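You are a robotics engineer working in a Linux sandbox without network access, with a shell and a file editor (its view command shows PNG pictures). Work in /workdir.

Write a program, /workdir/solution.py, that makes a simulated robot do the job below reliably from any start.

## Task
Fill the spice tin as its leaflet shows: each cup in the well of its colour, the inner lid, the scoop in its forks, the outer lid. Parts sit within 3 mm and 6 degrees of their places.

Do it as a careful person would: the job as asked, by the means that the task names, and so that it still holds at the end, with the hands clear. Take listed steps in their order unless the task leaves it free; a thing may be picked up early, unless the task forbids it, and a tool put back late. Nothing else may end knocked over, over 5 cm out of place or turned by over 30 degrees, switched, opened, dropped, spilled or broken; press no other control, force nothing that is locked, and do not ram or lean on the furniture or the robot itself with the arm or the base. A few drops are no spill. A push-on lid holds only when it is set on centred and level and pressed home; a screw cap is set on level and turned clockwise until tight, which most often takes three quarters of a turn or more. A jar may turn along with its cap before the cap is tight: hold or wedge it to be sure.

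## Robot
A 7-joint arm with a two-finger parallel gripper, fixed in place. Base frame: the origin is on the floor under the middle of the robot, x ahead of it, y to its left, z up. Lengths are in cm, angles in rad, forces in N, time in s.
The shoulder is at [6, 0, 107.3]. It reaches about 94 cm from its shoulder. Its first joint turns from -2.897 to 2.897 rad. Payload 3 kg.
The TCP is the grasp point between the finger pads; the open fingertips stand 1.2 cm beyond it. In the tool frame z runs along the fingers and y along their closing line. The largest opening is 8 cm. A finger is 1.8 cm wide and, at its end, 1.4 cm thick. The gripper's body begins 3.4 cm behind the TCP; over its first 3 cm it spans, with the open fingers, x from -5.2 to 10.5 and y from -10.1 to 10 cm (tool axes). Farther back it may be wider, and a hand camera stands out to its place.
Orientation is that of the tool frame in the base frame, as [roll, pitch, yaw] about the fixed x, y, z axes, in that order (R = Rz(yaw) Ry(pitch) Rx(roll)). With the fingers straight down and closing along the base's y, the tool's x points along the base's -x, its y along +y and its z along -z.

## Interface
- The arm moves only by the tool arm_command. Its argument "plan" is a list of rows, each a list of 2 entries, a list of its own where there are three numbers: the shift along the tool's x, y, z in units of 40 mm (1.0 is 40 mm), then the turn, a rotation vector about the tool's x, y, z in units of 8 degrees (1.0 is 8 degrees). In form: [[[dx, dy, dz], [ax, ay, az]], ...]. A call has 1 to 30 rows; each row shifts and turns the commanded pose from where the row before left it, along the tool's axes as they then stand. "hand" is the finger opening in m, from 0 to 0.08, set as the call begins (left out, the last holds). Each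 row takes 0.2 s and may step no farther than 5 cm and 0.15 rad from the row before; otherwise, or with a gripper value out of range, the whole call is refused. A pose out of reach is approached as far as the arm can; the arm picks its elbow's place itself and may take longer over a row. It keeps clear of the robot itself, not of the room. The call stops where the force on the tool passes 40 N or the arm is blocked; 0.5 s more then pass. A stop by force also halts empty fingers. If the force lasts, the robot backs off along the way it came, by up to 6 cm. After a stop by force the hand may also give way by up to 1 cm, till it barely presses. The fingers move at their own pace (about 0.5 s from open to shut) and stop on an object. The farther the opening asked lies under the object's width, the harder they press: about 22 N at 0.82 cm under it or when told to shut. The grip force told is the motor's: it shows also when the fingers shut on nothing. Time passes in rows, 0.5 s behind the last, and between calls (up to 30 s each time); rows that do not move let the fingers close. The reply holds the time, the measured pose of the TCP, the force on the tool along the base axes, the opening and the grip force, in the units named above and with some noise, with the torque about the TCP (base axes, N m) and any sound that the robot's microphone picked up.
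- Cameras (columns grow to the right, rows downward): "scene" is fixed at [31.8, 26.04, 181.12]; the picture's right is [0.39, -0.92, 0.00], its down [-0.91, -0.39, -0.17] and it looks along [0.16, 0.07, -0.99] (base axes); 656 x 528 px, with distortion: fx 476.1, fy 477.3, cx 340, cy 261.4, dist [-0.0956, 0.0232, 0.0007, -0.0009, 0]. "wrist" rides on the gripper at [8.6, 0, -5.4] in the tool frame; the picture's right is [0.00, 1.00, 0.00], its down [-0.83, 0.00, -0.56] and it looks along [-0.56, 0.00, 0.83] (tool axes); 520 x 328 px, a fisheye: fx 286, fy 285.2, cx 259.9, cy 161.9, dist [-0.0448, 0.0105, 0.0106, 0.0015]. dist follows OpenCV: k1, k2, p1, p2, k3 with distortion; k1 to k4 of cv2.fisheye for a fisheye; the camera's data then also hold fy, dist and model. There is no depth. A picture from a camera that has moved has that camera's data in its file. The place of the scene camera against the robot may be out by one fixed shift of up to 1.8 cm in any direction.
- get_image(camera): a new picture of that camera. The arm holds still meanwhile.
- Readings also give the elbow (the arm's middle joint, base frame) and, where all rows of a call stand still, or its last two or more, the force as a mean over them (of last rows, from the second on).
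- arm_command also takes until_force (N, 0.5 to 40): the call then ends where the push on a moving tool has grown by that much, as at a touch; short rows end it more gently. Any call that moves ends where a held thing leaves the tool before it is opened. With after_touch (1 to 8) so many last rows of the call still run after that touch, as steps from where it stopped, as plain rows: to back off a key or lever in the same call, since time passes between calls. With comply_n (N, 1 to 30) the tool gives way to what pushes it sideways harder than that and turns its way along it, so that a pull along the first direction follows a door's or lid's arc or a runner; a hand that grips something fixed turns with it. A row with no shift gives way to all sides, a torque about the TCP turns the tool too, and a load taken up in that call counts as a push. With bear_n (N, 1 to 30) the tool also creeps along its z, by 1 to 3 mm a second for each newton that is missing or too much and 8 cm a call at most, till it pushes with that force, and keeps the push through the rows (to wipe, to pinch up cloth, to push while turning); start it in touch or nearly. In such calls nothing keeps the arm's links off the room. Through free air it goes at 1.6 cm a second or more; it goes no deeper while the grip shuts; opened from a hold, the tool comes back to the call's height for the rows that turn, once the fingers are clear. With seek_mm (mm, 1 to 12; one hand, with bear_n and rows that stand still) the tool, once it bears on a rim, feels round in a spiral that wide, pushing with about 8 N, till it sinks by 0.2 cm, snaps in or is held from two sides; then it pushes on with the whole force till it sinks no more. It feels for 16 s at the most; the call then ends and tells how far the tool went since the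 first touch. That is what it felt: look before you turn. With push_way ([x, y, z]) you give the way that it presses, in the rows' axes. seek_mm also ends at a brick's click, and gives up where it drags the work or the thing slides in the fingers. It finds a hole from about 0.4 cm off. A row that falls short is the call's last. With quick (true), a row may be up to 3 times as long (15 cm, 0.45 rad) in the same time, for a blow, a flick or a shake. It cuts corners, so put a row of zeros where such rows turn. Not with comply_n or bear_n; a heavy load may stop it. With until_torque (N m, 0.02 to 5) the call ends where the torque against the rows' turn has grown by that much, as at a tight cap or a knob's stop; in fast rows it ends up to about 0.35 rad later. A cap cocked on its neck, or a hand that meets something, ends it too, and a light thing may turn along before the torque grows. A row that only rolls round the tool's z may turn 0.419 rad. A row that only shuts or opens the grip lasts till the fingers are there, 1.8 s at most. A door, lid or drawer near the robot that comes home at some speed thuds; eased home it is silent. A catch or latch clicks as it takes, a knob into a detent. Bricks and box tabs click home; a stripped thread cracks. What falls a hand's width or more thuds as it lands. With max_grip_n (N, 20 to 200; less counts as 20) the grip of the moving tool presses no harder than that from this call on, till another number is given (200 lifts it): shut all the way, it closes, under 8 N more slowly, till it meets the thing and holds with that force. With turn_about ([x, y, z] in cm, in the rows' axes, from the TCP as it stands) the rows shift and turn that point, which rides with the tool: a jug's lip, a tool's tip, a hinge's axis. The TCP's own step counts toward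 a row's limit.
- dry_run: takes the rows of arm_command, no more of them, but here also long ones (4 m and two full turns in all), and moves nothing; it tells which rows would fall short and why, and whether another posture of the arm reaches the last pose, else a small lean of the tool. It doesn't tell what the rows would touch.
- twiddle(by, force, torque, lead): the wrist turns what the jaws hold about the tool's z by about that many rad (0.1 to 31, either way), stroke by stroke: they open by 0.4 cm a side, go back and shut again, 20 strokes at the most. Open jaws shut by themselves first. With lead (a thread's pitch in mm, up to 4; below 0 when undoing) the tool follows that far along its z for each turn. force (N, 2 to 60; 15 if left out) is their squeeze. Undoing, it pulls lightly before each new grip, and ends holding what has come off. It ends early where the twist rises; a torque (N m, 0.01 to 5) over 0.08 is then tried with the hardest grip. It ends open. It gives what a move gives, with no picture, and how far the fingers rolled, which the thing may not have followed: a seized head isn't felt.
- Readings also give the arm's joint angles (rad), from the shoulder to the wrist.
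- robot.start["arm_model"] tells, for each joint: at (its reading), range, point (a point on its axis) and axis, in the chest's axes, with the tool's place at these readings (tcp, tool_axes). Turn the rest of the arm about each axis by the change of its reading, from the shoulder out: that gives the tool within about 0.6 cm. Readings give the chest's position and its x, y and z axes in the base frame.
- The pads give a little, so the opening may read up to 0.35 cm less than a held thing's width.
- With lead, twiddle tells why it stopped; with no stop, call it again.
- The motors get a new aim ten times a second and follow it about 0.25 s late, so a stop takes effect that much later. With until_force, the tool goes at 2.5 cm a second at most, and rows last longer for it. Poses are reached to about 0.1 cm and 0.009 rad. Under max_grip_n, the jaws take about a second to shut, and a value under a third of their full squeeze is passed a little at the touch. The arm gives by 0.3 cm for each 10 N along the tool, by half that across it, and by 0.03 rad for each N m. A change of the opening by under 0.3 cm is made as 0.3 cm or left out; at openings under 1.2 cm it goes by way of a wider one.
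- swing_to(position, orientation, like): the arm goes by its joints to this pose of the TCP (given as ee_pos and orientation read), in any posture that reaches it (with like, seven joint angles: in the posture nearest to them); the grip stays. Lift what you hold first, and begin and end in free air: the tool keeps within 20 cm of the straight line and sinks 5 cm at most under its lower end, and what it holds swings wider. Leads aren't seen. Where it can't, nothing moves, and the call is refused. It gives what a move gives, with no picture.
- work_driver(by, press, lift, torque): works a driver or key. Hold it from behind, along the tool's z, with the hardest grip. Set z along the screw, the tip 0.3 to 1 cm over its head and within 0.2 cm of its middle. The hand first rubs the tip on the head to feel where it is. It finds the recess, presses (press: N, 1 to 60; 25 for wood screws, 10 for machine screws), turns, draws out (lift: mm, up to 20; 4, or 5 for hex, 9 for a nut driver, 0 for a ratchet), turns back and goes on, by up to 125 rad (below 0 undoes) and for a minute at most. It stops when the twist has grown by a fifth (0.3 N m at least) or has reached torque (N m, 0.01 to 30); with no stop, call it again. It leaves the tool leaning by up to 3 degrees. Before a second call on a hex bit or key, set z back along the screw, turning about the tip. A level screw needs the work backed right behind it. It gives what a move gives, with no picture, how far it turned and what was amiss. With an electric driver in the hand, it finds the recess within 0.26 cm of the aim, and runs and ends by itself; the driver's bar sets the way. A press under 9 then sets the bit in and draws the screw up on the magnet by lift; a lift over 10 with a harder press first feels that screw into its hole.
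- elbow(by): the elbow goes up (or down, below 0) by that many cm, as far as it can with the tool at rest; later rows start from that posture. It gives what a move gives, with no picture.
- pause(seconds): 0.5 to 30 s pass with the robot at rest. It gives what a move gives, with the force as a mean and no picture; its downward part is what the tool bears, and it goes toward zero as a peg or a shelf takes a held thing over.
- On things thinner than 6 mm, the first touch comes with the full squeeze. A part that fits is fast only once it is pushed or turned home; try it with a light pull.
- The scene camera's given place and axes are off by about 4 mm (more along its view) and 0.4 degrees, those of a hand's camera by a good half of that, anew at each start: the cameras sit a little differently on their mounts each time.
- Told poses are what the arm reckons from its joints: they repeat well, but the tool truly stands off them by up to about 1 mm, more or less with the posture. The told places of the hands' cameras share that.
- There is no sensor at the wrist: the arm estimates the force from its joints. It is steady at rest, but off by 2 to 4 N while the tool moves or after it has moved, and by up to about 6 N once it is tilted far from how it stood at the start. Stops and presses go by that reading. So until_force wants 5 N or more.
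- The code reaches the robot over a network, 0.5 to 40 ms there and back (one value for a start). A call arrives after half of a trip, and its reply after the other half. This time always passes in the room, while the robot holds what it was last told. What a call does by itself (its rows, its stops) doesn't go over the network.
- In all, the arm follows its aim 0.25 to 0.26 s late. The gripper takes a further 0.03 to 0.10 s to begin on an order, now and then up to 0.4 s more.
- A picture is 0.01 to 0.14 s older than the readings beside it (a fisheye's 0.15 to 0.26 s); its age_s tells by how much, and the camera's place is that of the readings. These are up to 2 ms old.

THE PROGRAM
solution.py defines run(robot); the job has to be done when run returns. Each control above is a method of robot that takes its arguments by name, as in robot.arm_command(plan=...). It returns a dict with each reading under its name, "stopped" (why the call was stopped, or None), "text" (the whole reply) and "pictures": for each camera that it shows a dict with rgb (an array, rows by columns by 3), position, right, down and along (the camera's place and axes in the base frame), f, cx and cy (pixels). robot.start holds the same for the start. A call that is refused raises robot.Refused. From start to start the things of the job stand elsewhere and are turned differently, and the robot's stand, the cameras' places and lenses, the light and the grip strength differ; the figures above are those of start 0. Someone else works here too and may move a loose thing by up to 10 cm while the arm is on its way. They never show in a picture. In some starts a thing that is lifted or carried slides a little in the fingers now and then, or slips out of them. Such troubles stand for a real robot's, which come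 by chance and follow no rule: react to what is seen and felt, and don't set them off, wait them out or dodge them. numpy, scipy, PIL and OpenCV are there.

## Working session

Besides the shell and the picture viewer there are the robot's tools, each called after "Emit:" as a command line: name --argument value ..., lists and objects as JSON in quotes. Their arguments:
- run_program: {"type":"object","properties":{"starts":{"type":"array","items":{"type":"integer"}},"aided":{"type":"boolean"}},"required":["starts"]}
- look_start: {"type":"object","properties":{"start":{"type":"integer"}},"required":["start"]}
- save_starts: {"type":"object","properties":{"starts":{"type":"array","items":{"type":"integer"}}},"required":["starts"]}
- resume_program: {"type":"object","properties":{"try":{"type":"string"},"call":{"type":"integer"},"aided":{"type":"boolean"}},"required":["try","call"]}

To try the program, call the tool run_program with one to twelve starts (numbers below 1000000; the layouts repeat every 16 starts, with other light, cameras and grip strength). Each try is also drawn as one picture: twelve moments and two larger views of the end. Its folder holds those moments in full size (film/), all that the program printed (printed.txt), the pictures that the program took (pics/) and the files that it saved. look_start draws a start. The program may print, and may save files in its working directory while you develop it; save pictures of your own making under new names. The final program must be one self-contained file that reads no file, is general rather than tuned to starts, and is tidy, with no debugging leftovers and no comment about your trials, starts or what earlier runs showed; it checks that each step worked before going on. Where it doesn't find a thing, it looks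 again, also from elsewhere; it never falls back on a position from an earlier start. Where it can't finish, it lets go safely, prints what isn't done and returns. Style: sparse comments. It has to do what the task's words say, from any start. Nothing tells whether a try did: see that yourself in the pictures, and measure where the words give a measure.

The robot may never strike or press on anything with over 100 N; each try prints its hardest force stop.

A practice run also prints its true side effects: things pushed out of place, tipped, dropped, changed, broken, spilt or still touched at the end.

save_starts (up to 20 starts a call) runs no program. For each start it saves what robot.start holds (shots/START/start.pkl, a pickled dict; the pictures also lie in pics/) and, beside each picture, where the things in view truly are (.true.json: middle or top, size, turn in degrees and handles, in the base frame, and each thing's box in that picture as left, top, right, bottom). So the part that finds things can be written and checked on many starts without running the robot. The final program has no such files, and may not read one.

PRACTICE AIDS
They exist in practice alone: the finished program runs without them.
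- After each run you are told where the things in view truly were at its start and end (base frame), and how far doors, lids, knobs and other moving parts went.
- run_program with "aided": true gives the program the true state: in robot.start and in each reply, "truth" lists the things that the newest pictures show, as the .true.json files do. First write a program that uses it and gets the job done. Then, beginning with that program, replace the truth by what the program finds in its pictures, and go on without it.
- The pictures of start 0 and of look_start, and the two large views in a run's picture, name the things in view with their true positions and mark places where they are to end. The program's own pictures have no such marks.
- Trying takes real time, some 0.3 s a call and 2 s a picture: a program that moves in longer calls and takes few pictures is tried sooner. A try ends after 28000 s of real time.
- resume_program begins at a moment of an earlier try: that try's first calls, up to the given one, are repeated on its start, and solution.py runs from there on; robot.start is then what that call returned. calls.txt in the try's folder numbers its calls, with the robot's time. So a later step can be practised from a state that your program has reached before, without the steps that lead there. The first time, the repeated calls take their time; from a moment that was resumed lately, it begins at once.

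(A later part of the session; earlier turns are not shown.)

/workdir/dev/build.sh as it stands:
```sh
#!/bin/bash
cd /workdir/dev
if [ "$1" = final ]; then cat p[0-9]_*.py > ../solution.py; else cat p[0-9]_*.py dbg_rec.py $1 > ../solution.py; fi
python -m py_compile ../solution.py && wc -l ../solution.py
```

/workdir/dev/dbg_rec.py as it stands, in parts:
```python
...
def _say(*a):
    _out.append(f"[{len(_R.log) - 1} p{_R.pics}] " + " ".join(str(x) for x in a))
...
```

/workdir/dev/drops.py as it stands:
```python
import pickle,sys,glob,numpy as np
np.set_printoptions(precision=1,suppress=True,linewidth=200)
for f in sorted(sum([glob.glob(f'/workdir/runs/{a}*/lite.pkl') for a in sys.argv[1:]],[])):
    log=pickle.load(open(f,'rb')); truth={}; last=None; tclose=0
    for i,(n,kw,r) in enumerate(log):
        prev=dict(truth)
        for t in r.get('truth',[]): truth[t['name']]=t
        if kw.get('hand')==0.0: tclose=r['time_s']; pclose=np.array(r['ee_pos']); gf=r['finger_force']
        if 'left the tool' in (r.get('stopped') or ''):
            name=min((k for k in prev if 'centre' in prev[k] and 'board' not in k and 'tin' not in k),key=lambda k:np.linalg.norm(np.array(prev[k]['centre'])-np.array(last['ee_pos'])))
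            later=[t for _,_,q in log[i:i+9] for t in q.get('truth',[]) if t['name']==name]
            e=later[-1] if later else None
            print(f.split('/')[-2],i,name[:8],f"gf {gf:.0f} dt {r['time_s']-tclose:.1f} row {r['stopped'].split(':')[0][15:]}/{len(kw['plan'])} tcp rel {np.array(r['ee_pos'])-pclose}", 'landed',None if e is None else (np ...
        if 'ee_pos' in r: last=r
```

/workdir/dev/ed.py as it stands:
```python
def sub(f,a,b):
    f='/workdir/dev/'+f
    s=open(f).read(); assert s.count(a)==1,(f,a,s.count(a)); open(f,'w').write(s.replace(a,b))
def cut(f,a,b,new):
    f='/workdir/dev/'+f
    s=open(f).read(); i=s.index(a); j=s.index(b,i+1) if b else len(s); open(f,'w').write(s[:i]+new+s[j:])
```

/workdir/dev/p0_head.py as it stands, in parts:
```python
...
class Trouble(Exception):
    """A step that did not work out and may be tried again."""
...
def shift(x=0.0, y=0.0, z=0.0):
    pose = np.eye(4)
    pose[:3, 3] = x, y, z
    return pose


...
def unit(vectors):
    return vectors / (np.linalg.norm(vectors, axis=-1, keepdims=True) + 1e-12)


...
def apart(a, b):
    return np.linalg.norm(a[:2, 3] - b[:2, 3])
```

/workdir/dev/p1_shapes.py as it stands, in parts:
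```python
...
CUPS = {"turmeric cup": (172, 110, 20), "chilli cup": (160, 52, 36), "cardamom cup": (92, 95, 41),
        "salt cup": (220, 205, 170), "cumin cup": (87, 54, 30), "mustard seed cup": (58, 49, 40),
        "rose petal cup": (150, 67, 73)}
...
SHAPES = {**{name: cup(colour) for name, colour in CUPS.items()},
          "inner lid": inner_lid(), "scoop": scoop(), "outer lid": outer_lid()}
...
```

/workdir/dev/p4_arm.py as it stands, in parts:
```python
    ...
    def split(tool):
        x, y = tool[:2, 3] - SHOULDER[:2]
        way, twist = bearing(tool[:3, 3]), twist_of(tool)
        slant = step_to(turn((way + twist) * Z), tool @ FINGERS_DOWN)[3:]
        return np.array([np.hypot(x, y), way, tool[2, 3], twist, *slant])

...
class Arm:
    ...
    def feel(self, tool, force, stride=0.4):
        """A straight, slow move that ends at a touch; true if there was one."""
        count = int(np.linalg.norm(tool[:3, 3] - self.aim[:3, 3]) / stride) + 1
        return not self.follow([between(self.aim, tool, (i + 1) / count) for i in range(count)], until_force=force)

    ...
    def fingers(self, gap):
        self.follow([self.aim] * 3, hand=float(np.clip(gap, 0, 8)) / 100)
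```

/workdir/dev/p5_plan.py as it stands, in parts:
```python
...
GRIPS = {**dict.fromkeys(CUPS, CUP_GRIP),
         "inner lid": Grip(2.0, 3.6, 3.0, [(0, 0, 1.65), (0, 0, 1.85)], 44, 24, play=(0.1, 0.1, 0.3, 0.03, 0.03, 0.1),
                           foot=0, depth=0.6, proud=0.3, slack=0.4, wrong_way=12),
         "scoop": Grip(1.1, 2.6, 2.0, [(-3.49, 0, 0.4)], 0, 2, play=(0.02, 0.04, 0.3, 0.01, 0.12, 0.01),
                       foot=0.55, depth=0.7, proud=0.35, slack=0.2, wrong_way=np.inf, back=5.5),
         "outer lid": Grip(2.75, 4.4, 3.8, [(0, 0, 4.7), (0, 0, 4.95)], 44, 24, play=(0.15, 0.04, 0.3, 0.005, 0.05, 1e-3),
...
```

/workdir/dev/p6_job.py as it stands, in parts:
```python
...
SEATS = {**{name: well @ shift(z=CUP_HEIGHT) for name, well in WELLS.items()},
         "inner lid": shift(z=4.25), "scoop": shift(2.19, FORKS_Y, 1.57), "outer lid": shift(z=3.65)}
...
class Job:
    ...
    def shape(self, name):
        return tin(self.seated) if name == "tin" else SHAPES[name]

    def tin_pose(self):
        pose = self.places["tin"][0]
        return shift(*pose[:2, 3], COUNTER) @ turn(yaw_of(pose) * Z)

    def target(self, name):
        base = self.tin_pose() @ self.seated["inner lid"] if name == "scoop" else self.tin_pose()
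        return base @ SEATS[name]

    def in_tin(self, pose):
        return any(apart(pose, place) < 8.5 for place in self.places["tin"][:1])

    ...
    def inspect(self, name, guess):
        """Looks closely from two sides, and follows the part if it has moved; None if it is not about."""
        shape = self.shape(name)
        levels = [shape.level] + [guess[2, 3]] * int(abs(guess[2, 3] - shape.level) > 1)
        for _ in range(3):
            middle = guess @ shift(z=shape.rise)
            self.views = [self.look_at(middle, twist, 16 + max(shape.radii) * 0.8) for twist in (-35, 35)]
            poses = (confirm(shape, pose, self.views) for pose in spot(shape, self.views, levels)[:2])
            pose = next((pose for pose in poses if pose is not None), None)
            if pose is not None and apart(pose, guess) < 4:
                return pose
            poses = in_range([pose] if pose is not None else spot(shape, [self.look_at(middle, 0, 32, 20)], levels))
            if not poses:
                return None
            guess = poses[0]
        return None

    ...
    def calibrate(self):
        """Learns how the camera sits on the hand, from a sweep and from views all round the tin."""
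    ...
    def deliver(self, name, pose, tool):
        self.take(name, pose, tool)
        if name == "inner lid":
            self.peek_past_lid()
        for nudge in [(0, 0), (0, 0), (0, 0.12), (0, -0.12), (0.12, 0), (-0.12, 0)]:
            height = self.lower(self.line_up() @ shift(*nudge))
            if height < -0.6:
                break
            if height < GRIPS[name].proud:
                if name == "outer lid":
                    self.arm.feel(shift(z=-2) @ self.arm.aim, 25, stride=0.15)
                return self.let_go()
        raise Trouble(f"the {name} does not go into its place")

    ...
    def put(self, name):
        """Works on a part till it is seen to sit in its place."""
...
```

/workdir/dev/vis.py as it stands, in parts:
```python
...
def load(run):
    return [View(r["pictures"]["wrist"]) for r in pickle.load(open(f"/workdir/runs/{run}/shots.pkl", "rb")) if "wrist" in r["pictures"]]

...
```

```bash
cd /workdir; sed -n 3,32p runs/023_start40/debug.txt | cut -c1-200; python - <<'EOF'
import pickle,glob
for f in sorted(glob.glob('/workdir/runs/02[23]_*/lite.pkl')):
    log=pickle.load(open(f,'rb'))
    for n,kw,r in log:
        if kw.get('until_force')==25: print(f.split('/')[-2],len(kw['plan']),r['finger_force'],r['ft_force'],(r['stopped'] or '')[:90])
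EOF
```

```text
[25 p12] inspect inner lid true [37.1, 61.3, 76.0] err [ 0.01  0.05 -0.01] tilt 0.1/0 dyaw 0.3 score 0.61
[25 p12]   grasp inner lid [-0.   -0.    2.45] lean 0 twist 88 stretch 60.7
[34 p14]   hand tool in part [0.   0.02 2.41] rot [ -0.23   0.08 149.92] score 0.76 gap 1.94 true [37.1, 61.3, 76.0] err [0.01 0.   0.02] tilt 0.1/0 dyaw -0.2
[35 p15]   hand tool in part [0.01 0.02 2.41] rot [ -0.25   0.09 150.11] score 0.78 gap 1.94 true [37.1, 61.3, 76.0] err [0.01 0.01 0.02] tilt 0.1/0 dyaw 0.0
[38 p16]   hand tool in part [0.03 0.06 2.4 ] rot [ -0.     0.14 150.52] score 0.73 gap 1.94 true [39.3, 41.2, 88.3] err [ 0.03  0.1  -0.01] tilt 0.4/0 dyaw 0.3
[38 p16]   tin true [47.5, 29.8, 76.4] err [ 0.07  0.03 -0.  ] tilt 0.0/0 dyaw 0.3 score 0.68
[42 p17]   hand tool in part [-0.03  0.02  2.4 ] rot [ -0.23   0.06 145.86] score 0.73 gap 1.94 true [47.5, 29.9, 81.2] err [ 0.05 -0.02  0.06] tilt 0.4/0 dyaw -4.7
[46 p17]   lower height -0.03 twist -78 stretch 42.8 off [0. 0.] F [0.0, 0.4, 2.0]
[54 p19] inspect inner lid true [47.6, 29.8, 79.4] err [-0.09 -0.01  0.04] tilt 0.1/0 dyaw 0.3 score 0.53
[54 p19]   in place False [-0.03  0.07 -0.01] [-0.13 -0.01  5.08]
[54 p19]   grasp inner lid [0.   0.   2.45] lean 0 twist -2 stretch 42.7
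[63 p21]   hand tool in part [-0.02 -0.06  2.39] rot [-0.62  0.43 66.32] score 0.60 gap 1.94 true [47.6, 29.8, 79.4] err [-0.1  -0.01  0.01] tilt 0.6/0 dyaw -8.4
[64 p22]   hand tool in part [-0.05 -0.06  2.39] rot [-0.62  0.26 65.68] score 0.62 gap 1.94 true [47.6, 29.8, 79.4] err [-0.11  0.01  0.01] tilt 0.4/0 dyaw -9.0
[67 p23]   hand tool in part [-0.04 -0.01  2.37] rot [-0.05 -0.09 66.  ] score 0.66 gap 1.94 true [39.6, 41.2, 88.1] err [-0.05  0.01  0.04] tilt 0.7/1 dyaw -8.2
[67 p23]   tin true [47.5, 29.8, 76.4] err [ 0.03  0.01 -0.01] tilt 0.0/0 dyaw 0.1 score 0.66
[71 p24]   hand tool in part [-0.02  0.05  2.35] rot [ 0.11 -0.13 65.89] score 0.68 gap 1.94 true [47.6, 29.8, 81.3] err [-0.03  0.04 -0.  ] tilt 0.3/0 dyaw -9.0
[73 p24]   lower height -0.01 twist 1 stretch 42.7 off [0.06 0.05] F [0.9, 0.3, 0.7]
[81 p26] inspect inner lid true [47.6, 29.8, 79.4] err [-0.09  0.02  0.02] tilt 0.2/0 dyaw 0.4 score 0.53
[81 p26]   in place False [ 0.02  0.01 -0.03] [-0.15 -0.14  9.27]
[81 p26]   grasp inner lid [-0.   -0.    2.45] lean 0 twist -13 stretch 42.7
[90 p28]   hand tool in part [-0.01 -0.01  2.43] rot [ 0.04 -0.2  89.56] score 0.58 gap 1.94 true [47.5, 29.9, 79.4] err [ 0.03 -0.03  0.03] tilt 0.2/0 dyaw 0.1
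[91 p29]   hand tool in part [-0.   -0.01  2.44] rot [-0.02 -0.13 89.56] score 0.57 gap 1.94 true [47.5, 29.9, 79.4] err [ 0.02 -0.04  0.02] tilt 0.1/0 dyaw 0.1
[94 p30]   hand tool in part [-0.03  0.03  2.42] rot [-0.11 -0.05 89.35] score 0.61 gap 1.94 true [39.4, 41.2, 88.2] err [-0.02  0.03  0.04] tilt 0.2/0 dyaw 0.0
[94 p30]   tin true [47.5, 29.8, 76.4] err [ 0.03  0.01 -0.02] tilt 0.0/0 dyaw 0.3 score 0.69
[98 p31]   hand tool in part [-0.02  0.04  2.41] rot [ 0.02 -0.09 89.33] score 0.59 gap 1.94 true [47.6, 29.8, 81.2] err [0.05 0.05 0.05] tilt 0.2/0 dyaw 0.4
[100 p31]   lower height -0.04 twist -22 stretch 42.6 off [0.04 0.02] F [0.2, 1.3, -0.4]
[108 p33] inspect inner lid true [47.5, 29.8, 79.4] err [-0.02 -0.    0.06] tilt 0.2/0 dyaw 0.5 score 0.56
[108 p33]   in place True [-0.01  0.05  0.01] [-0.14  0.17  0.29]
[112 p35] inspect scoop true [28.9, 50.2, 75.9] err [ 0.03 -0.05  0.1 ] tilt 0.8/0 dyaw -0.7 score 0.73
[112 p35]   grasp scoop [-3.49  0.    1.  ] lean 1 twist 66 stretch 47.8
022_start32 14 22.1 [0.4, -0.6, 1.1] stopped in row 10: the force on the tool changed by as much as was asked; the commanded po
022_start33 14 24.8 [1.2, -0.1, -0.4] stopped in row 11: the force on the tool changed by as much as was asked; the commanded po
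022_start34 14 27.3 [-1.8, -2.1, 0.6] stopped in row 9: the force on the tool changed by as much as was asked; the commanded pos
022_start35 14 29.9 [-0.5, 1.0, -2.3] stopped in row 11: the force on the tool changed by as much as was asked; the commanded po
022_start37 14 39.1 [-0.2, 0.2, 1.4] stopped in row 10: the force on the tool changed by as much as was asked; the commanded po
022_start39 14 35.8 [0.2, -2.5, 2.2] stopped in row 10: the force on the tool changed by as much as was asked; the commanded po
023_start35 14 30.2 [-0.1, 2.6, 0.1] stopped in row 11: the force on the tool passed its limit at 40 N (the readings are from a
023_start36 14 28.6 [0.6, -0.7, -0.2] stopped in row 10: the force on the tool changed by as much as was asked; the commanded po
023_start38 14 26.8 [-0.3, -0.9, -0.7] stopped in row 8: the force on the tool changed by as much as was asked; the commanded pos
023_start40 14 29.8 [0.5, 0.0, 0.7] stopped in row 8: the force on the tool changed by as much as was asked; the commanded pos
```

```bash
cd /workdir/dev; cat > /tmp/e3.py <<'EOF'
import sys; sys.path.insert(0,'/workdir/dev')
from ed import *
sub('p5_plan.py', "play=(0.1, 0.1, 0.3, 0.03, 0.03, 0.1),", "play=(0.1, 0.1, 0.3, 0.03, 0.03, 0.02),")
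sub('p6_job.py', "self.arm.feel(shift(z=-2) @ self.arm.aim, 25, stride=0.15)", "self.arm.feel(shift(z=-2) @ self.arm.aim, 20, stride=0.15)")
sub('p6_job.py', '''        levels = [shape.level] + [guess[2, 3]] * int(abs(guess[2, 3] - shape.level) > 1)
''', '''        levels = [shape.level]
        if name in SEATS and name not in CUPS and apart(guess, self.tin_pose()) < 10 + max(shape.radii):
            levels.append(self.target(name)[2, 3])
''')
EOF
python /tmp/e3.py; ./build.sh; cd ..; python dev/drops.py 01 02 | cut -c1-170
```

```text
1238 ../solution.py
019_start0 98 turmeric gf 22 dt 8.7 row 9/10 tcp rel [-2.1 21.8  2.2] landed (array([ 0. , -0.2]), 76.2, 0)
020_start0 74 turmeric gf 22 dt 1.8 row 7/10 tcp rel [-0.   0.1  6. ] landed (array([-35.8, 116.7]), 1.8, 0)
020_start5 204 chilli c gf 39 dt 1.6 row 5/10 tcp rel [-0.1 -0.   5. ] landed (array([ 0.2, -0.8]), 76.3, 168)
022_start35 323 wooden s gf 30 dt 2.0 row 8/10 tcp rel [0.1 0.1 6.6] landed (array([ 0.2, -0.1]), 75.9, 0)
023_start38 69 wooden s gf 27 dt 5.0 row 9/23 tcp rel [10.2 -8.2  6.7] landed (array([-0.7,  2. ]), 75.3, 0)
```

```bash
cd /workdir/dev; cat > /tmp/e4.py <<'EOF'
import sys; sys.path.insert(0,'/workdir/dev')
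from ed import *
sub('p6_job.py', '''        if name in SEATS and name not in CUPS and apart(guess, self.tin_pose()) < 10 + max(shape.radii):
            levels.append(self.target(name)[2, 3])
''', '''        if name != "tin" and apart(guess, self.tin_pose()) < 10 + max(shape.radii):
            levels.append(guess[2, 3] if guess[2, 3] > shape.level + 1 else shape.level + 3.5)
''')
EOF
python /tmp/e4.py
cat > slip.py <<'EOF'


_rng = None
_dropped = set()
_WHO = None
_carry = Job.carry
def _slipping(self, seat):
    global _rng
    _rng = _rng or np.random.default_rng(int(abs(self.robot.start["pictures"]["scene"]["position"][0]) * 1e4))
    name, hold, _ = self.load
    if name in _dropped or not self.in_tin(seat) or not _WHO(name):
        return _carry(self, seat)
    _dropped.add(name)
    here = self.arm.aim @ hold
    d = min(_rng.uniform(0.5, _FAR(name)), apart(here, seat))
    _carry(self, shift(*d * unit(here[:2, 3] - seat[:2, 3])) @ seat)
    self.arm.fingers(min(GRIPS[name].width + 1.2, 8))
    self.places[name], self.load = [shift(*(self.arm.pose @ hold)[:2, 3], SHAPES[name].level)], None
    _say("======== dropped", name, f"{d:.1f} before its seat")
    raise Trouble("let fall")
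Job.carry = _slipping
EOF
cat > slip_lids.py <<'EOF'
_WHO = lambda name: name not in CUPS
_FAR = lambda name: 14
def _work(self):
    self.arm.fingers(8)
    self.calibrate()
    for name in ["inner lid", "scoop", "outer lid"]:
        self.put(name)
Job.work = _work
EOF
cat > slip_cups.py <<'EOF'
_WHO = lambda name: name in CUPS and _rng.random() < 0.6
_FAR = lambda name: 8
def _work(self):
    self.arm.fingers(8)
    self.calibrate()
    middle, *ring_cups = CUPS
    for name in [middle, *ring_cups[::2], *ring_cups[1::2]]:
        self.put(name)
Job.work = _work
EOF
./build.sh
```

```text
1238 ../solution.py
```

Emit:
run_program --starts '[40,41,42,43,44,45,46,47]' --aided true

```text
start 40: the program ran to its end; ended at 631 s after 326 calls; force stops 0; side effects: none; picture: runs/024_start40/film.png
truly, at the start (base frame, cm): round spice tin middle [47.5, 29.8, 76.4], turned 103.0 degrees; turmeric cup middle [53.7, 9.5, 76.6], turned 78.0 degrees; chilli cup middle [18.1, 53.9, 76.6], turned -40.0 degrees; cardamom cup middle [68.4, -5.1, 76.6], turned -139.0 degrees; salt cup middle [11.6, 48.7, 76.4], turned -72.0 degrees; cumin cup middle [62.2, 5.7, 76.6], turned -45.0 degrees; mustard seed cup middle [27.0, 38.5, 76.6], turned -134.0 degrees; rose petal cup middle [67.4, 10.8, 76.6], turned -45.0 degrees; inner lid middle [37.1, 61.3, 76.0], turned -59.0 degrees; wooden spice scoop middle [28.9, 50.2, 75.9], turned -47.0 degrees; outer lid middle [80.4, 18.5, 77.7], turned -50.0 degrees; spice board middle [31.7, 53.1, 74.7], turned -47.0 degrees; tiffin lid middle [12.9, 62.1, 75.4], turned 135.0 degrees
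truly, at the end (base frame, cm): round spice tin middle [47.7, 29.8, 76.4], turned 103.0 degrees; inner lid middle [47.6, 29.8, 79.4], turned 103.0 degrees; wooden spice scoop middle [52.3, 30.7, 79.8], turned 104.0 degrees; outer lid middle [47.7, 29.8, 80.5], turned -22.0 degrees; spice board middle [71.1, 14.5, 74.4], turned -45.0 degrees; spice board middle [31.7, 53.1, 74.7], turned -47.0 degrees; spice tin leaflet middle [71.6, 60.8, 87.3], turned -50.0 degrees
cpu 61.9 pics 93 calls 327

start 41: the program ran to its end; ended at 599 s after 314 calls; force stops 0; side effects: none; picture: runs/024_start41/film.png
truly, at the start (base frame, cm): round spice tin middle [52.0, 31.4, 76.4], turned -136.0 degrees; turmeric cup middle [65.8, 20.9, 76.6], turned 163.0 degrees; chilli cup middle [24.1, 44.7, 76.3], turned 21.0 degrees; cardamom cup middle [77.1, 5.4, 76.6], turned 148.0 degrees; salt cup middle [24.7, 57.0, 76.6], turned 35.0 degrees; cumin cup middle [72.9, 35.8, 76.3], turned -47.0 degrees; mustard seed cup middle [30.2, 37.2, 76.2], turned 3.0 degrees; rose petal cup middle [68.2, 12.2, 76.6], turned -126.0 degrees; inner lid middle [42.7, 62.4, 76.0], turned -48.0 degrees; wooden spice scoop middle [34.3, 54.5, 75.9], turned -48.0 degrees; outer lid middle [88.0, 23.4, 77.6], turned 123.0 degrees; spice board middle [37.1, 57.4, 74.7], turned -48.0 degrees
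truly, at the end (base frame, cm): round spice tin middle [52.2, 31.4, 76.4], turned -136.0 degrees; inner lid middle [52.3, 31.5, 79.4], turned -136.0 degrees; wooden spice scoop middle [49.1, 34.8, 79.8], turned -136.0 degrees; outer lid middle [52.3, 31.5, 80.5], turned 137.0 degrees; spice board middle [74.6, 18.0, 74.4], turned -45.0 degrees; spice board middle [37.1, 57.4, 74.7], turned -48.0 degrees
cpu 60.9 pics 91 calls 315

start 42: the program ran to its end; ended at 621 s after 317 calls; force stops 0; side effects: none; picture: runs/024_start42/film.png
truly, at the start (base frame, cm): round spice tin middle [48.4, 45.5, 76.4], turned -41.0 degrees; turmeric cup middle [59.7, 37.0, 76.3], turned -127.0 degrees; chilli cup middle [14.6, 52.3, 76.3], turned -74.0 degrees; cardamom cup middle [70.2, 23.5, 76.6], turned -32.0 degrees; salt cup middle [22.0, 49.0, 76.6], turned 55.0 degrees; cumin cup middle [47.5, 19.0, 76.3], turned -96.0 degrees; mustard seed cup middle [32.4, 49.1, 76.2], turned -159.0 degrees; rose petal cup middle [54.7, 31.7, 76.3], turned 31.0 degrees; inner lid middle [33.2, 70.0, 76.0], turned -45.0 degrees; wooden spice scoop middle [25.3, 61.7, 75.9], turned -45.0 degrees; outer lid middle [81.4, 31.6, 77.6], turned 46.0 degrees; spice board middle [67.5, 25.1, 74.4], turned -45.0 degrees
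truly, at the end (base frame, cm): round spice tin middle [48.5, 45.4, 76.4], turned -41.0 degrees; inner lid middle [48.6, 45.4, 79.4], turned -37.0 degrees; wooden spice scoop middle [45.9, 41.4, 79.8], turned -37.0 degrees; outer lid middle [48.5, 45.5, 80.5], turned 70.0 degrees; spice board middle [67.5, 25.1, 74.4], turned -45.0 degrees; spice tin leaflet middle [68.1, 71.6, 87.3], turned -53.0 degrees; spice board middle [27.9, 64.7, 74.7], turned -45.0 degrees
cpu 61.3 pics 91 calls 318

start 43: the program ran to its end; ended at 670 s after 351 calls; force stops 0; side effects: none; picture: runs/024_start43/film.png
truly, at the start (base frame, cm): round spice tin middle [42.4, 35.7, 76.4], turned -57.0 degrees; turmeric cup middle [38.3, 13.9, 76.2], turned -131.0 degrees; chilli cup middle [14.4, 48.5, 76.6], turned 123.0 degrees; cardamom cup middle [59.8, 2.8, 76.6], turned 12.0 degrees; salt cup middle [7.7, 53.8, 76.6], turned 107.0 degrees; cumin cup middle [47.7, 15.1, 76.6], turned 28.0 degrees; mustard seed cup middle [18.2, 36.9, 76.5], turned 15.0 degrees; rose petal cup middle [56.8, 14.4, 76.6], turned -45.0 degrees; inner lid middle [26.4, 66.7, 76.0], turned -53.0 degrees; wooden spice scoop middle [21.8, 53.3, 75.9], turned -48.0 degrees; outer lid middle [65.7, 23.3, 77.7], turned -45.0 degrees; spice board middle [24.5, 56.2, 74.7], turned -48.0 degrees; tiffin lid middle [2.3, 65.6, 75.4], turned 135.0 degrees; red tiffin tin middle [-8.7, 69.4, 76.3], turned -45.0 degrees
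truly, at the end (base frame, cm): round spice tin middle [42.5, 35.8, 76.4], turned -57.0 degrees; inner lid middle [42.4, 35.8, 79.4], turned -58.0 degrees; wooden spice scoop middle [38.4, 33.4, 79.8], turned -57.0 degrees; outer lid middle [42.5, 35.8, 80.5], turned -13.0 degrees; spice board middle [60.5, 18.0, 74.4], turned -45.0 degrees; spice board middle [24.5, 56.2, 74.7], turned -48.0 degrees; spice tin leaflet middle [66.2, 62.2, 87.3], turned -46.0 degrees
Another try at the chilli cup: the chilli cup has moved.
cpu 71.5 pics 104 calls 352

start 44: the program ran to its end; ended at 620 s after 245 calls; force stops 0; side effects: none; picture: runs/024_start44/film.png
truly, at the start (base frame, cm): round spice tin middle [67.9, 42.4, 76.4], turned -163.0 degrees; turmeric cup middle [66.4, 17.0, 76.6], turned -48.0 degrees; chilli cup middle [32.0, 59.4, 76.6], turned 30.0 degrees; cardamom cup middle [78.8, -1.6, 76.6], turned -82.0 degrees; salt cup middle [38.0, 35.4, 76.2], turned -136.0 degrees; cumin cup middle [71.9, 12.6, 76.6], turned -4.0 degrees; mustard seed cup middle [33.7, 48.6, 76.6], turned -10.0 degrees; rose petal cup middle [82.7, 9.6, 76.6], turned -67.0 degrees; inner lid middle [48.9, 67.0, 76.0], turned -45.0 degrees; wooden spice scoop middle [39.4, 54.6, 75.9], turned -45.0 degrees; outer lid middle [88.0, 23.3, 77.7], turned -45.0 degrees
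truly, at the end (base frame, cm): round spice tin middle [67.9, 42.4, 76.4], turned -163.0 degrees; turmeric cup middle [66.5, 17.0, 76.6], turned 109.0 degrees; chilli cup middle [32.0, 59.4, 76.6], turned 30.0 degrees; cardamom cup middle [78.8, -1.6, 76.6], turned -82.0 degrees; salt cup middle [38.0, 35.4, 76.2], turned -136.0 degrees; cumin cup middle [71.9, 12.6, 76.6], turned -4.0 degrees; mustard seed cup middle [33.7, 48.6, 76.6], turned -10.0 degrees; rose petal cup middle [82.7, 9.6, 76.6], turned -67.0 degrees; inner lid middle [48.9, 67.0, 76.0], turned -45.0 degrees; wooden spice scoop middle [39.4, 54.6, 75.9], turned -45.0 degrees; outer lid middle [88.0, 23.3, 77.7], turned -45.0 degrees; spice board middle [82.8, 18.1, 74.4], turned -45.0 degrees
Another try at the turmeric cup: a move was stopped (stopped in row 8: the held thing left the tool; the commanded pose is now the measured one).
Stopped: the turmeric cup could not be put in its place. Not done: turmeric cup, chilli cup, cardamom cup, salt cup, cumin cup, mustard seed cup, rose petal cup, inner lid, scoop, outer lid.
cpu 223.6 pics 59 calls 246

start 45: the program ran to its end; ended at 656 s after 337 calls; force stops 0; side effects: none; picture: runs/024_start45/film.png
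truly, at the start (base frame, cm): round spice tin middle [52.1, 31.3, 76.4], turned 130.0 degrees; turmeric cup middle [73.1, 12.3, 76.6], turned -178.0 degrees; chilli cup middle [31.9, 46.7, 76.6], turned -109.0 degrees; cardamom cup middle [74.7, 1.5, 76.6], turned -41.0 degrees; salt cup middle [17.5, 48.8, 76.2], turned -21.0 degrees; cumin cup middle [68.8, 6.6, 76.6], turned -41.0 degrees; mustard seed cup middle [56.6, 53.2, 76.4], turned -41.0 degrees; rose petal cup middle [84.0, 12.6, 76.6], turned 54.0 degrees; inner lid middle [44.9, 63.6, 76.0], turned 50.0 degrees; wooden spice scoop middle [35.9, 51.1, 75.9], turned -45.0 degrees; outer lid middle [78.6, 27.8, 77.7], turned 136.0 degrees
truly, at the end (base frame, cm): round spice tin middle [52.1, 31.3, 76.4], turned 130.0 degrees; inner lid middle [52.2, 31.2, 79.4], turned 129.0 degrees; wooden spice scoop middle [55.9, 34.2, 79.8], turned 129.0 degrees; outer lid middle [52.2, 31.3, 80.5], turned 160.0 degrees; spice board middle [38.5, 54.1, 74.7], turned -45.0 degrees; spice board middle [77.0, 16.1, 74.4], turned -41.0 degrees
Another try at the turmeric cup: the turmeric cup has moved.
cpu 63.8 pics 96 calls 338

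start 46: the program ran to its end; ended at 617 s after 328 calls; force stops 0; side effects: none; picture: runs/024_start46/film.png
truly, at the start (base frame, cm): round spice tin middle [52.1, 41.8, 76.4], turned -137.0 degrees; turmeric cup middle [52.3, 19.1, 76.6], turned 14.0 degrees; chilli cup middle [22.9, 49.9, 76.6], turned -44.0 degrees; cardamom cup middle [63.9, 4.1, 76.3], turned -168.0 degrees; salt cup middle [16.5, 58.3, 76.6], turned 146.0 degrees; cumin cup middle [62.1, 23.8, 76.6], turned -118.0 degrees; mustard seed cup middle [25.5, 41.5, 76.6], turned 103.0 degrees; rose petal cup middle [58.7, 11.8, 76.6], turned -40.0 degrees; inner lid middle [36.8, 64.3, 76.0], turned -44.0 degrees; wooden spice scoop middle [29.0, 55.9, 75.9], turned -44.0 degrees; outer lid middle [76.5, 28.0, 77.7], turned -47.0 degrees; spice board middle [31.6, 58.9, 74.7], turned -44.0 degrees; tiffin lid middle [12.9, 69.2, 75.4], turned 135.0 degrees; red tiffin tin middle [1.9, 72.9, 76.3], turned -45.0 degrees
truly, at the end (base frame, cm): round spice tin middle [52.1, 41.8, 76.4], turned -137.0 degrees; inner lid middle [52.1, 41.9, 79.4], turned -138.0 degrees; wooden spice scoop middle [49.0, 45.4, 79.8], turned -137.0 degrees; outer lid middle [52.2, 41.9, 80.5], turned -19.0 degrees; spice board middle [71.1, 22.9, 74.4], turned -47.0 degrees; spice tin leaflet middle [69.5, 67.3, 87.3], turned -45.0 degrees; spice board middle [31.6, 58.9, 74.7], turned -44.0 degrees
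Another try at the inner lid: the inner lid has moved.
cpu 65.1 pics 94 calls 329

start 47: the program ran to its end; ended at 697 s after 363 calls; force stops 0; side effects: none; picture: runs/024_start47/film.png
truly, at the start (base frame, cm): round spice tin middle [50.6, 20.4, 76.4], turned 11.0 degrees; turmeric cup middle [52.1, -4.0, 76.6], turned -112.0 degrees; chilli cup middle [40.4, 44.4, 76.6], turned 104.0 degrees; cardamom cup middle [33.7, -1.2, 76.6], turned 74.0 degrees; salt cup middle [32.8, 55.4, 76.3], turned -31.0 degrees; cumin cup middle [31.8, -11.3, 76.2], turned 106.0 degrees; mustard seed cup middle [33.1, 37.2, 76.3], turned -68.0 degrees; rose petal cup middle [44.7, -15.7, 76.6], turned -113.0 degrees; inner lid middle [58.9, 45.6, 76.0], turned -90.0 degrees; wooden spice scoop middle [47.4, 45.3, 75.9], turned -90.0 degrees; outer lid middle [65.9, -13.6, 77.7], turned -1.0 degrees; spice board middle [50.5, -10.0, 74.4], turned -90.0 degrees
truly, at the end (base frame, cm): round spice tin middle [50.6, 20.3, 76.4], turned 11.0 degrees; inner lid middle [50.6, 20.3, 79.4], turned 11.0 degrees; wooden spice scoop middle [51.4, 15.7, 79.8], turned 12.0 degrees; outer lid middle [50.6, 20.3, 80.5], turned 40.0 degrees; spice board middle [50.5, -10.0, 74.4], turned -90.0 degrees; spice board middle [51.4, 45.6, 74.7], turned -90.0 degrees; spice tin leaflet middle [86.0, 21.5, 87.3], turned -85.0 degrees
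cpu 65.9 pics 100 calls 364
```

```bash
cd /workdir; python dev/check.py 024 2>&1 | cut -c1-200; head -40 runs/024_start44/debug.txt | cut -c1-200
```

```text
024_start40      cups worst xy 0.12 z 0.0 tilt 0 | inner [0.02 0.1  0.  ] t0 y0.0 | woode [-0.16  0.02  0.  ] t0 y1.0 | outer [ 0. -0.  0.] t0 maxF 4
024_start41      cups worst xy 0.11 z 0.0 tilt 0 | inner [-0.14 -0.    0.  ] t0 y0.0 | woode [-0.13  0.1   0.  ] t0 y0.0 | outer [-0.14 -0.    0.  ] t0 maxF 6
024_start42      cups worst xy 0.13 z 0.0 tilt 0 | inner [0.08 0.07 0.  ] t0 y4.0 | woode [ 0.66 -0.02  0.  ] t0 y4.0 | outer [-0.07  0.08  0.  ] t0 maxF 5
024_start43      cups worst xy 0.10 z 0.0 tilt 0 | inner [-0.05 -0.08  0.  ] t0 y-1.0 | woode [-0.22 -0.05  0.  ] t0 y0.0 | outer [0. 0. 0.] t0 maxF 4
024_start44      cups worst xy 41.38 z 0.4 tilt 14 | inner [ 10.98 -29.08  -3.4 ] t0 y118.0 | woode [ 23.69 -15.3   -3.9 ] t0 y118.0 | outer [-13.64  24.14  -2.8 ] t0 maxF 4
024_start45      cups worst xy 0.15 z 0.0 tilt 0 | inner [-0.14 -0.01  0.  ] t0 y-1.0 | woode [-0.22 -0.08  0.  ] t0 y-1.0 | outer [-0.06 -0.08  0.  ] t0 maxF 3
024_start46      cups worst xy 0.18 z 0.0 tilt 0 | inner [-0.07 -0.07  0.  ] t0 y-1.0 | woode [-0.19 -0.05  0.  ] t0 y0.0 | outer [-0.14 -0.    0.  ] t0 maxF 5
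024_start47      cups worst xy 0.12 z 0.0 tilt 0 | inner [0. 0. 0.] t0 y0.0 | woode [-0.09  0.03  0.  ] t0 y1.0 | outer [0. 0. 0.] t0 maxF 5
[15 p7] survey {'tin': 1, 'turm': 1, 'chil': 1, 'card': 1, 'salt': 3, 'cumi': 1, 'must': 2, 'rose': 1, 'inne': 1, 'scoo': 3, 'oute': 1} best in tin: ['outer lid'] wrong: ['outer lid']
[21 p10] mount [ 0.15  0.19 -0.44] [ 0.01  0.09 -0.02] true [67.9, 42.4, 76.4] err [ 0.03 -0.08 -0.03] tilt 0.1/0 dyaw -0.5 score 0.72
[26 p12] inspect turmeric cup true [66.4, 17.0, 76.6] err [ 0.06 -0.06 -0.09] tilt 1.1/0 score 0.61/0.54
[26 p12]   no grasp
[26 p12]   grasp turmeric cup [-0.  -0.  -0.8] lean 0 twist -2 stretch 54.7
[35 p14]   hand tool in part [ 0.07  0.02 -0.77] rot [-0.05 -0.01 -0.  ] score 0.76 gap 4.59 true [66.4, 17.0, 76.6] err [-0.04 -0.04 -0.04] tilt 0.2/0
[38 p15]   hand tool in part [ 0.09  0.01 -0.73] rot [-0.06 -0.12 -0.  ] score 0.69 gap 4.59 true [70.3, 18.1, 82.2] err [ 0.01 -0.07 -0.08] tilt 0.0/0
[40 p15]   lower height -0.06 twist 45 stretch 58.7 off [0.   0.04] F [-0.4, -0.2, 0.2]
[48 p17] inspect turmeric cup true [70.3, 18.1, 76.6] err [ 0.04 -0.06 -0.08] tilt 0.6/0 score 0.62/0.53
[48 p17]   no grasp
[48 p17]   grasp turmeric cup [-0.   0.  -0.8] lean 0 twist 41 stretch 58.7
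[59 p19]   hand tool in part [ 0.09  0.01 -0.79] rot [-0.05 -0.16 -0.  ] score 0.71 gap 4.56 true [70.3, 18.1, 76.6] err [-0.01 -0.06 -0.04] tilt 0.5/0
[62 p20]   hand tool in part [ 0.06  0.01 -0.83] rot [-0.06  0.28  0.  ] score 0.73 gap 4.56 true [66.5, 17.1, 82.2] err [ 0.05 -0.08 -0.02] tilt 0.5/0
[64 p20]   lower height 0.06 twist -1 stretch 54.9 off [0.03 0.03] F [0.1, -1.3, 0.0]
[72 p22] inspect turmeric cup true [66.5, 17.1, 76.6] err [ 0.07 -0.11 -0.09] tilt 2.0/0 score 0.60/0.50
[72 p22]   no grasp
[72 p22]   grasp turmeric cup [ 0.   0.  -0.8] lean 0 twist -15 stretch 54.8
[82 p24]   hand tool in part [ 0.05 -0.01 -0.84] rot [-0.01 -0.19 -0.  ] score 0.74 gap 4.59 true [66.5, 17.0, 76.6] err [-0.02 -0.05 -0.03] tilt 0.2/0
[85 p25]   hand tool in part [ 0.02  0.01 -0.85] rot [-0.01  0.02 -0.  ] score 0.75 gap 4.59 true [66.5, 17.0, 82.2] err [ 0.01 -0.01 -0.04] tilt 0.2/0
[87 p25]   lower height 0.03 twist -1 stretch 54.8 off [0.05 0.04] F [-1.3, -1.4, 0.8]
[95 p27] inspect turmeric cup true [66.5, 17.1, 76.6] err [ 0.03 -0.1  -0.09] tilt 1.2/0 score 0.62/0.53
[95 p27]   no grasp
[95 p27]   grasp turmeric cup [ 0.  -0.  -0.8] lean 0 twist 6 stretch 54.8
[104 p29]   hand tool in part [ 0.09 -0.   -0.86] rot [-0.06 -0.13  0.  ] score 0.75 gap 4.52 true [66.5, 17.1, 76.6] err [-0.01 -0.11 -0.04] tilt 0.1/0
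[107 p30]   hand tool in part [ 0.07  0.02 -0.89] rot [-0.09  0.13  0.  ] score 0.73 gap 4.52 true [66.5, 17.1, 82.2] err [-0.01 -0.1  -0.04] tilt 0.1/0
[109 p30]   lower height 0.03 twist -0 stretch 54.9 off [0.04 0.05] F [-0.4, -1.0, 0.9]
[117 p32] inspect turmeric cup true [66.5, 17.1, 76.6] err [ 0.08 -0.08 -0.12] tilt 2.0/0 score 0.63/0.51
[117 p32]   no grasp
[117 p32]   grasp turmeric cup [-0.   0.  -0.8] lean 0 twist -46 stretch 54.8
[126 p34]   hand tool in part [ 0.02  0.   -0.81] rot [-0.09 -0.38 -0.  ] score 0.71 gap 4.55 true [66.5, 17.1, 76.6] err [-0.   -0.07 -0.01] tilt 0.1/0
[129 p35]   hand tool in part [ 0.06  0.   -0.8 ] rot [-0.16 -0.39  0.  ] score 0.76 gap 4.55 true [66.5, 17.0, 82.1] err [-0.   -0.09 -0.01] tilt 0.2/0
[131 p35]   lower height 0.03 twist -1 stretch 54.8 off [ 0.04 -0.02] F [-0.2, 0.3, 0.9]
[139 p37] inspect turmeric cup true [66.6, 17.0, 76.6] err [ 0.07 -0.03 -0.1 ] tilt 1.5/0 score 0.65/0.51
[139 p37]   no grasp
[139 p37]   grasp turmeric cup [ 0.   0.  -0.8] lean 0 twist -26 stretch 54.9
[148 p39]   hand tool in part [ 0.04  0.01 -0.81] rot [-0.   -0.07 -0.  ] score 0.75 gap 4.55 true [66.6, 17.0, 76.6] err [ 0.   -0.05 -0.03] tilt 0.2/0
[151 p40]   hand tool in part [ 0.05  0.01 -0.81] rot [ 0.03 -0.01 -0.  ] score 0.77 gap 4.55 true [66.6, 17.1, 82.1] err [-0.01 -0.08 -0.03] tilt 0.2/0
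[153 p40]   lower height 0.02 twist -0 stretch 54.9 off [-0.06 -0.03] F [0.3, -1.6, 3.8]
[161 p42] inspect turmeric cup true [66.5, 17.0, 76.6] err [ 0.07 -0.04 -0.08] tilt 1.4/0 score 0.65/0.51
[161 p42]   no grasp
```

```bash
cd /workdir; grep -n "inspect inner lid" -A24 runs/024_start42/debug.txt | cut -c1-200 | head -44
```

```text
73:[229 p68] inspect inner lid true [33.2, 70.0, 76.0] err [ 0.02 -0.02  0.02] tilt 0.3/0 dyaw 0.2 score 0.64
74-[229 p68]   grasp inner lid [-0.    0.    2.45] lean 0 twist -9 stretch 67.0
75-[238 p70]   hand tool in part [ 0.06 -0.02  2.44] rot [  -0.08    0.16 -105.2 ] score 0.62 gap 1.89 true [33.1, 70.1, 76.0] err [ 0.01 -0.02  0.03] tilt 0.1/0 dyaw -0.0
76-[239 p71]   hand tool in part [ 0.06 -0.02  2.44] rot [  -0.07    0.18 -105.21] score 0.62 gap 1.89 true [33.1, 70.1, 76.0] err [ 0.01 -0.02  0.03] tilt 0.1/0 dyaw -0.0
77-[242 p72]   hand tool in part [ 0.05 -0.02  2.44] rot [  -0.03    0.09 -105.02] score 0.60 gap 1.89 true [38.3, 55.0, 88.1] err [-0.03 -0.01  0.07] tilt 0.5/0 dyaw 0.2
78-[242 p72]   tin true [48.5, 45.5, 76.4] err [-0.09  0.02  0.03] tilt 0.1/0 dyaw -0.5 score 0.71
79-[246 p73]   hand tool in part [ 0.06 -0.01  2.42] rot [  -0.09    0.05 -105.11] score 0.61 gap 1.89 true [48.5, 45.5, 81.2] err [-0.08  0.01  0.07] tilt 0.2/0 dyaw 0.3
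80-[248 p73]   lower height -0.01 twist 17 stretch 53.8 off [0.03 0.07] F [-2.0, -1.1, 0.4]
81:[256 p75] inspect inner lid true [48.4, 45.5, 79.4] err [-0.   -0.02  0.05] tilt 0.2/0 dyaw -0.3 score 0.56
82-[256 p75]   in place True [ 0.02 -0.04  0.  ] [ 0.12 -0.09  0.19]
83-[260 p77] inspect scoop true [25.3, 61.7, 75.9] err [ 0.   -0.03  0.06] tilt 0.8/0 dyaw -0.1 score 0.76
84-[260 p77]   grasp scoop [-3.49 -0.    1.  ] lean 1 twist 61 stretch 57.0
85-[269 p79]   hand tool in part [-3.48  0.07  1.  ] rot [   0.15    0.02 -179.79] score 0.60 gap 1.10 true [25.3, 61.7, 76.0] err [ 0.   -0.05 -0.01] tilt 0.7/0 dyaw 0.1
86-[272 p80]   hand tool in part [-3.48  0.04  1.  ] rot [  -0.18   -0.18 -179.88] score 0.71 gap 1.10 true [41.1, 45.6, 82.6] err [ 0.05 -0.02  0.07] tilt 0.6/1 dyaw 0.4
87-[272 p80]   tin true [48.5, 45.5, 76.4] err [-0.07  0.07 -0.04] tilt 0.1/0 dyaw -0.6 score 0.62
88-[274 p81]   hand tool in part [-3.49  0.06  1.  ] rot [  -0.14   -0.29 -179.92] score 0.66 gap 1.10 true [45.3, 42.1, 81.7] err [-0.02 -0.11  0.06] tilt 0.2/0 dyaw 0.4
89-[276 p81]   lower height 0.06 twist 90 stretch 49.0 off [-0.01  0.01] F [-1.8, -0.5, 2.1]
90-[284 p83] inspect scoop true [45.3, 42.1, 79.8] err [-0.   -0.    0.03] tilt 1.0/0 dyaw 0.4 score 0.74
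91-[284 p83]   tin true [48.5, 45.5, 76.4] err [-0.07  0.04 -0.02] tilt 0.1/0 dyaw -0.7 score 0.51
92-[284 p83]   in place True [-0.07  0.09  0.03] [ 0.82 -0.59 -0.1 ]
93-[288 p85] inspect outer lid true [81.4, 31.6, 77.6] err [-0.05 -0.09  0.02] tilt 4.4/4 score 0.74
94-[288 p85]   grasp outer lid [-0.17  0.    5.53] lean 12 twist -8 stretch 69.5
95-[297 p87]   hand tool in part [-0.16 -0.04  5.52] rot [ -0.05 -16.03   0.01] score 0.49 gap 2.74 true [81.4, 31.6, 77.6] err [-0.05 -0.01  0.04] tilt 4.5/4
96-[300 p88]   hand tool in part [-0.22 -0.02  5.5 ] rot [  0.06 -16.43  -0.01] score 0.57 gap 2.74 true [48.5, 45.6, 86.2] err [ 0.01 -0.02  0.01] tilt 0.8/1
97-[300 p88]   tin true [48.5, 45.5, 76.4] err [-0.03  0.04 -0.02] tilt 0.1/0 dyaw -0.7 score 0.80
98-[302 p89]   hand tool in part [-0.22 -0.03  5.52] rot [  0.18 -16.41  -0.03] score 0.56 gap 2.74 true [48.5, 45.6, 83.3] err [0.01 0.   0.04] tilt 0.5/1
99-[305 p89]   lower height -0.28 twist 1 stretch 48.3 off [0.06 0.09] F [-1.4, -2.8, 0.4]
100-[314 p91] inspect outer lid true [48.5, 45.5, 80.5] err [-0.07 -0.05  0.1 ] tilt 0.2/0 score 0.75
101-[314 p91]   in place True [ 0.03 -0.1   0.05] [-0.24  0.06 41.71]
```

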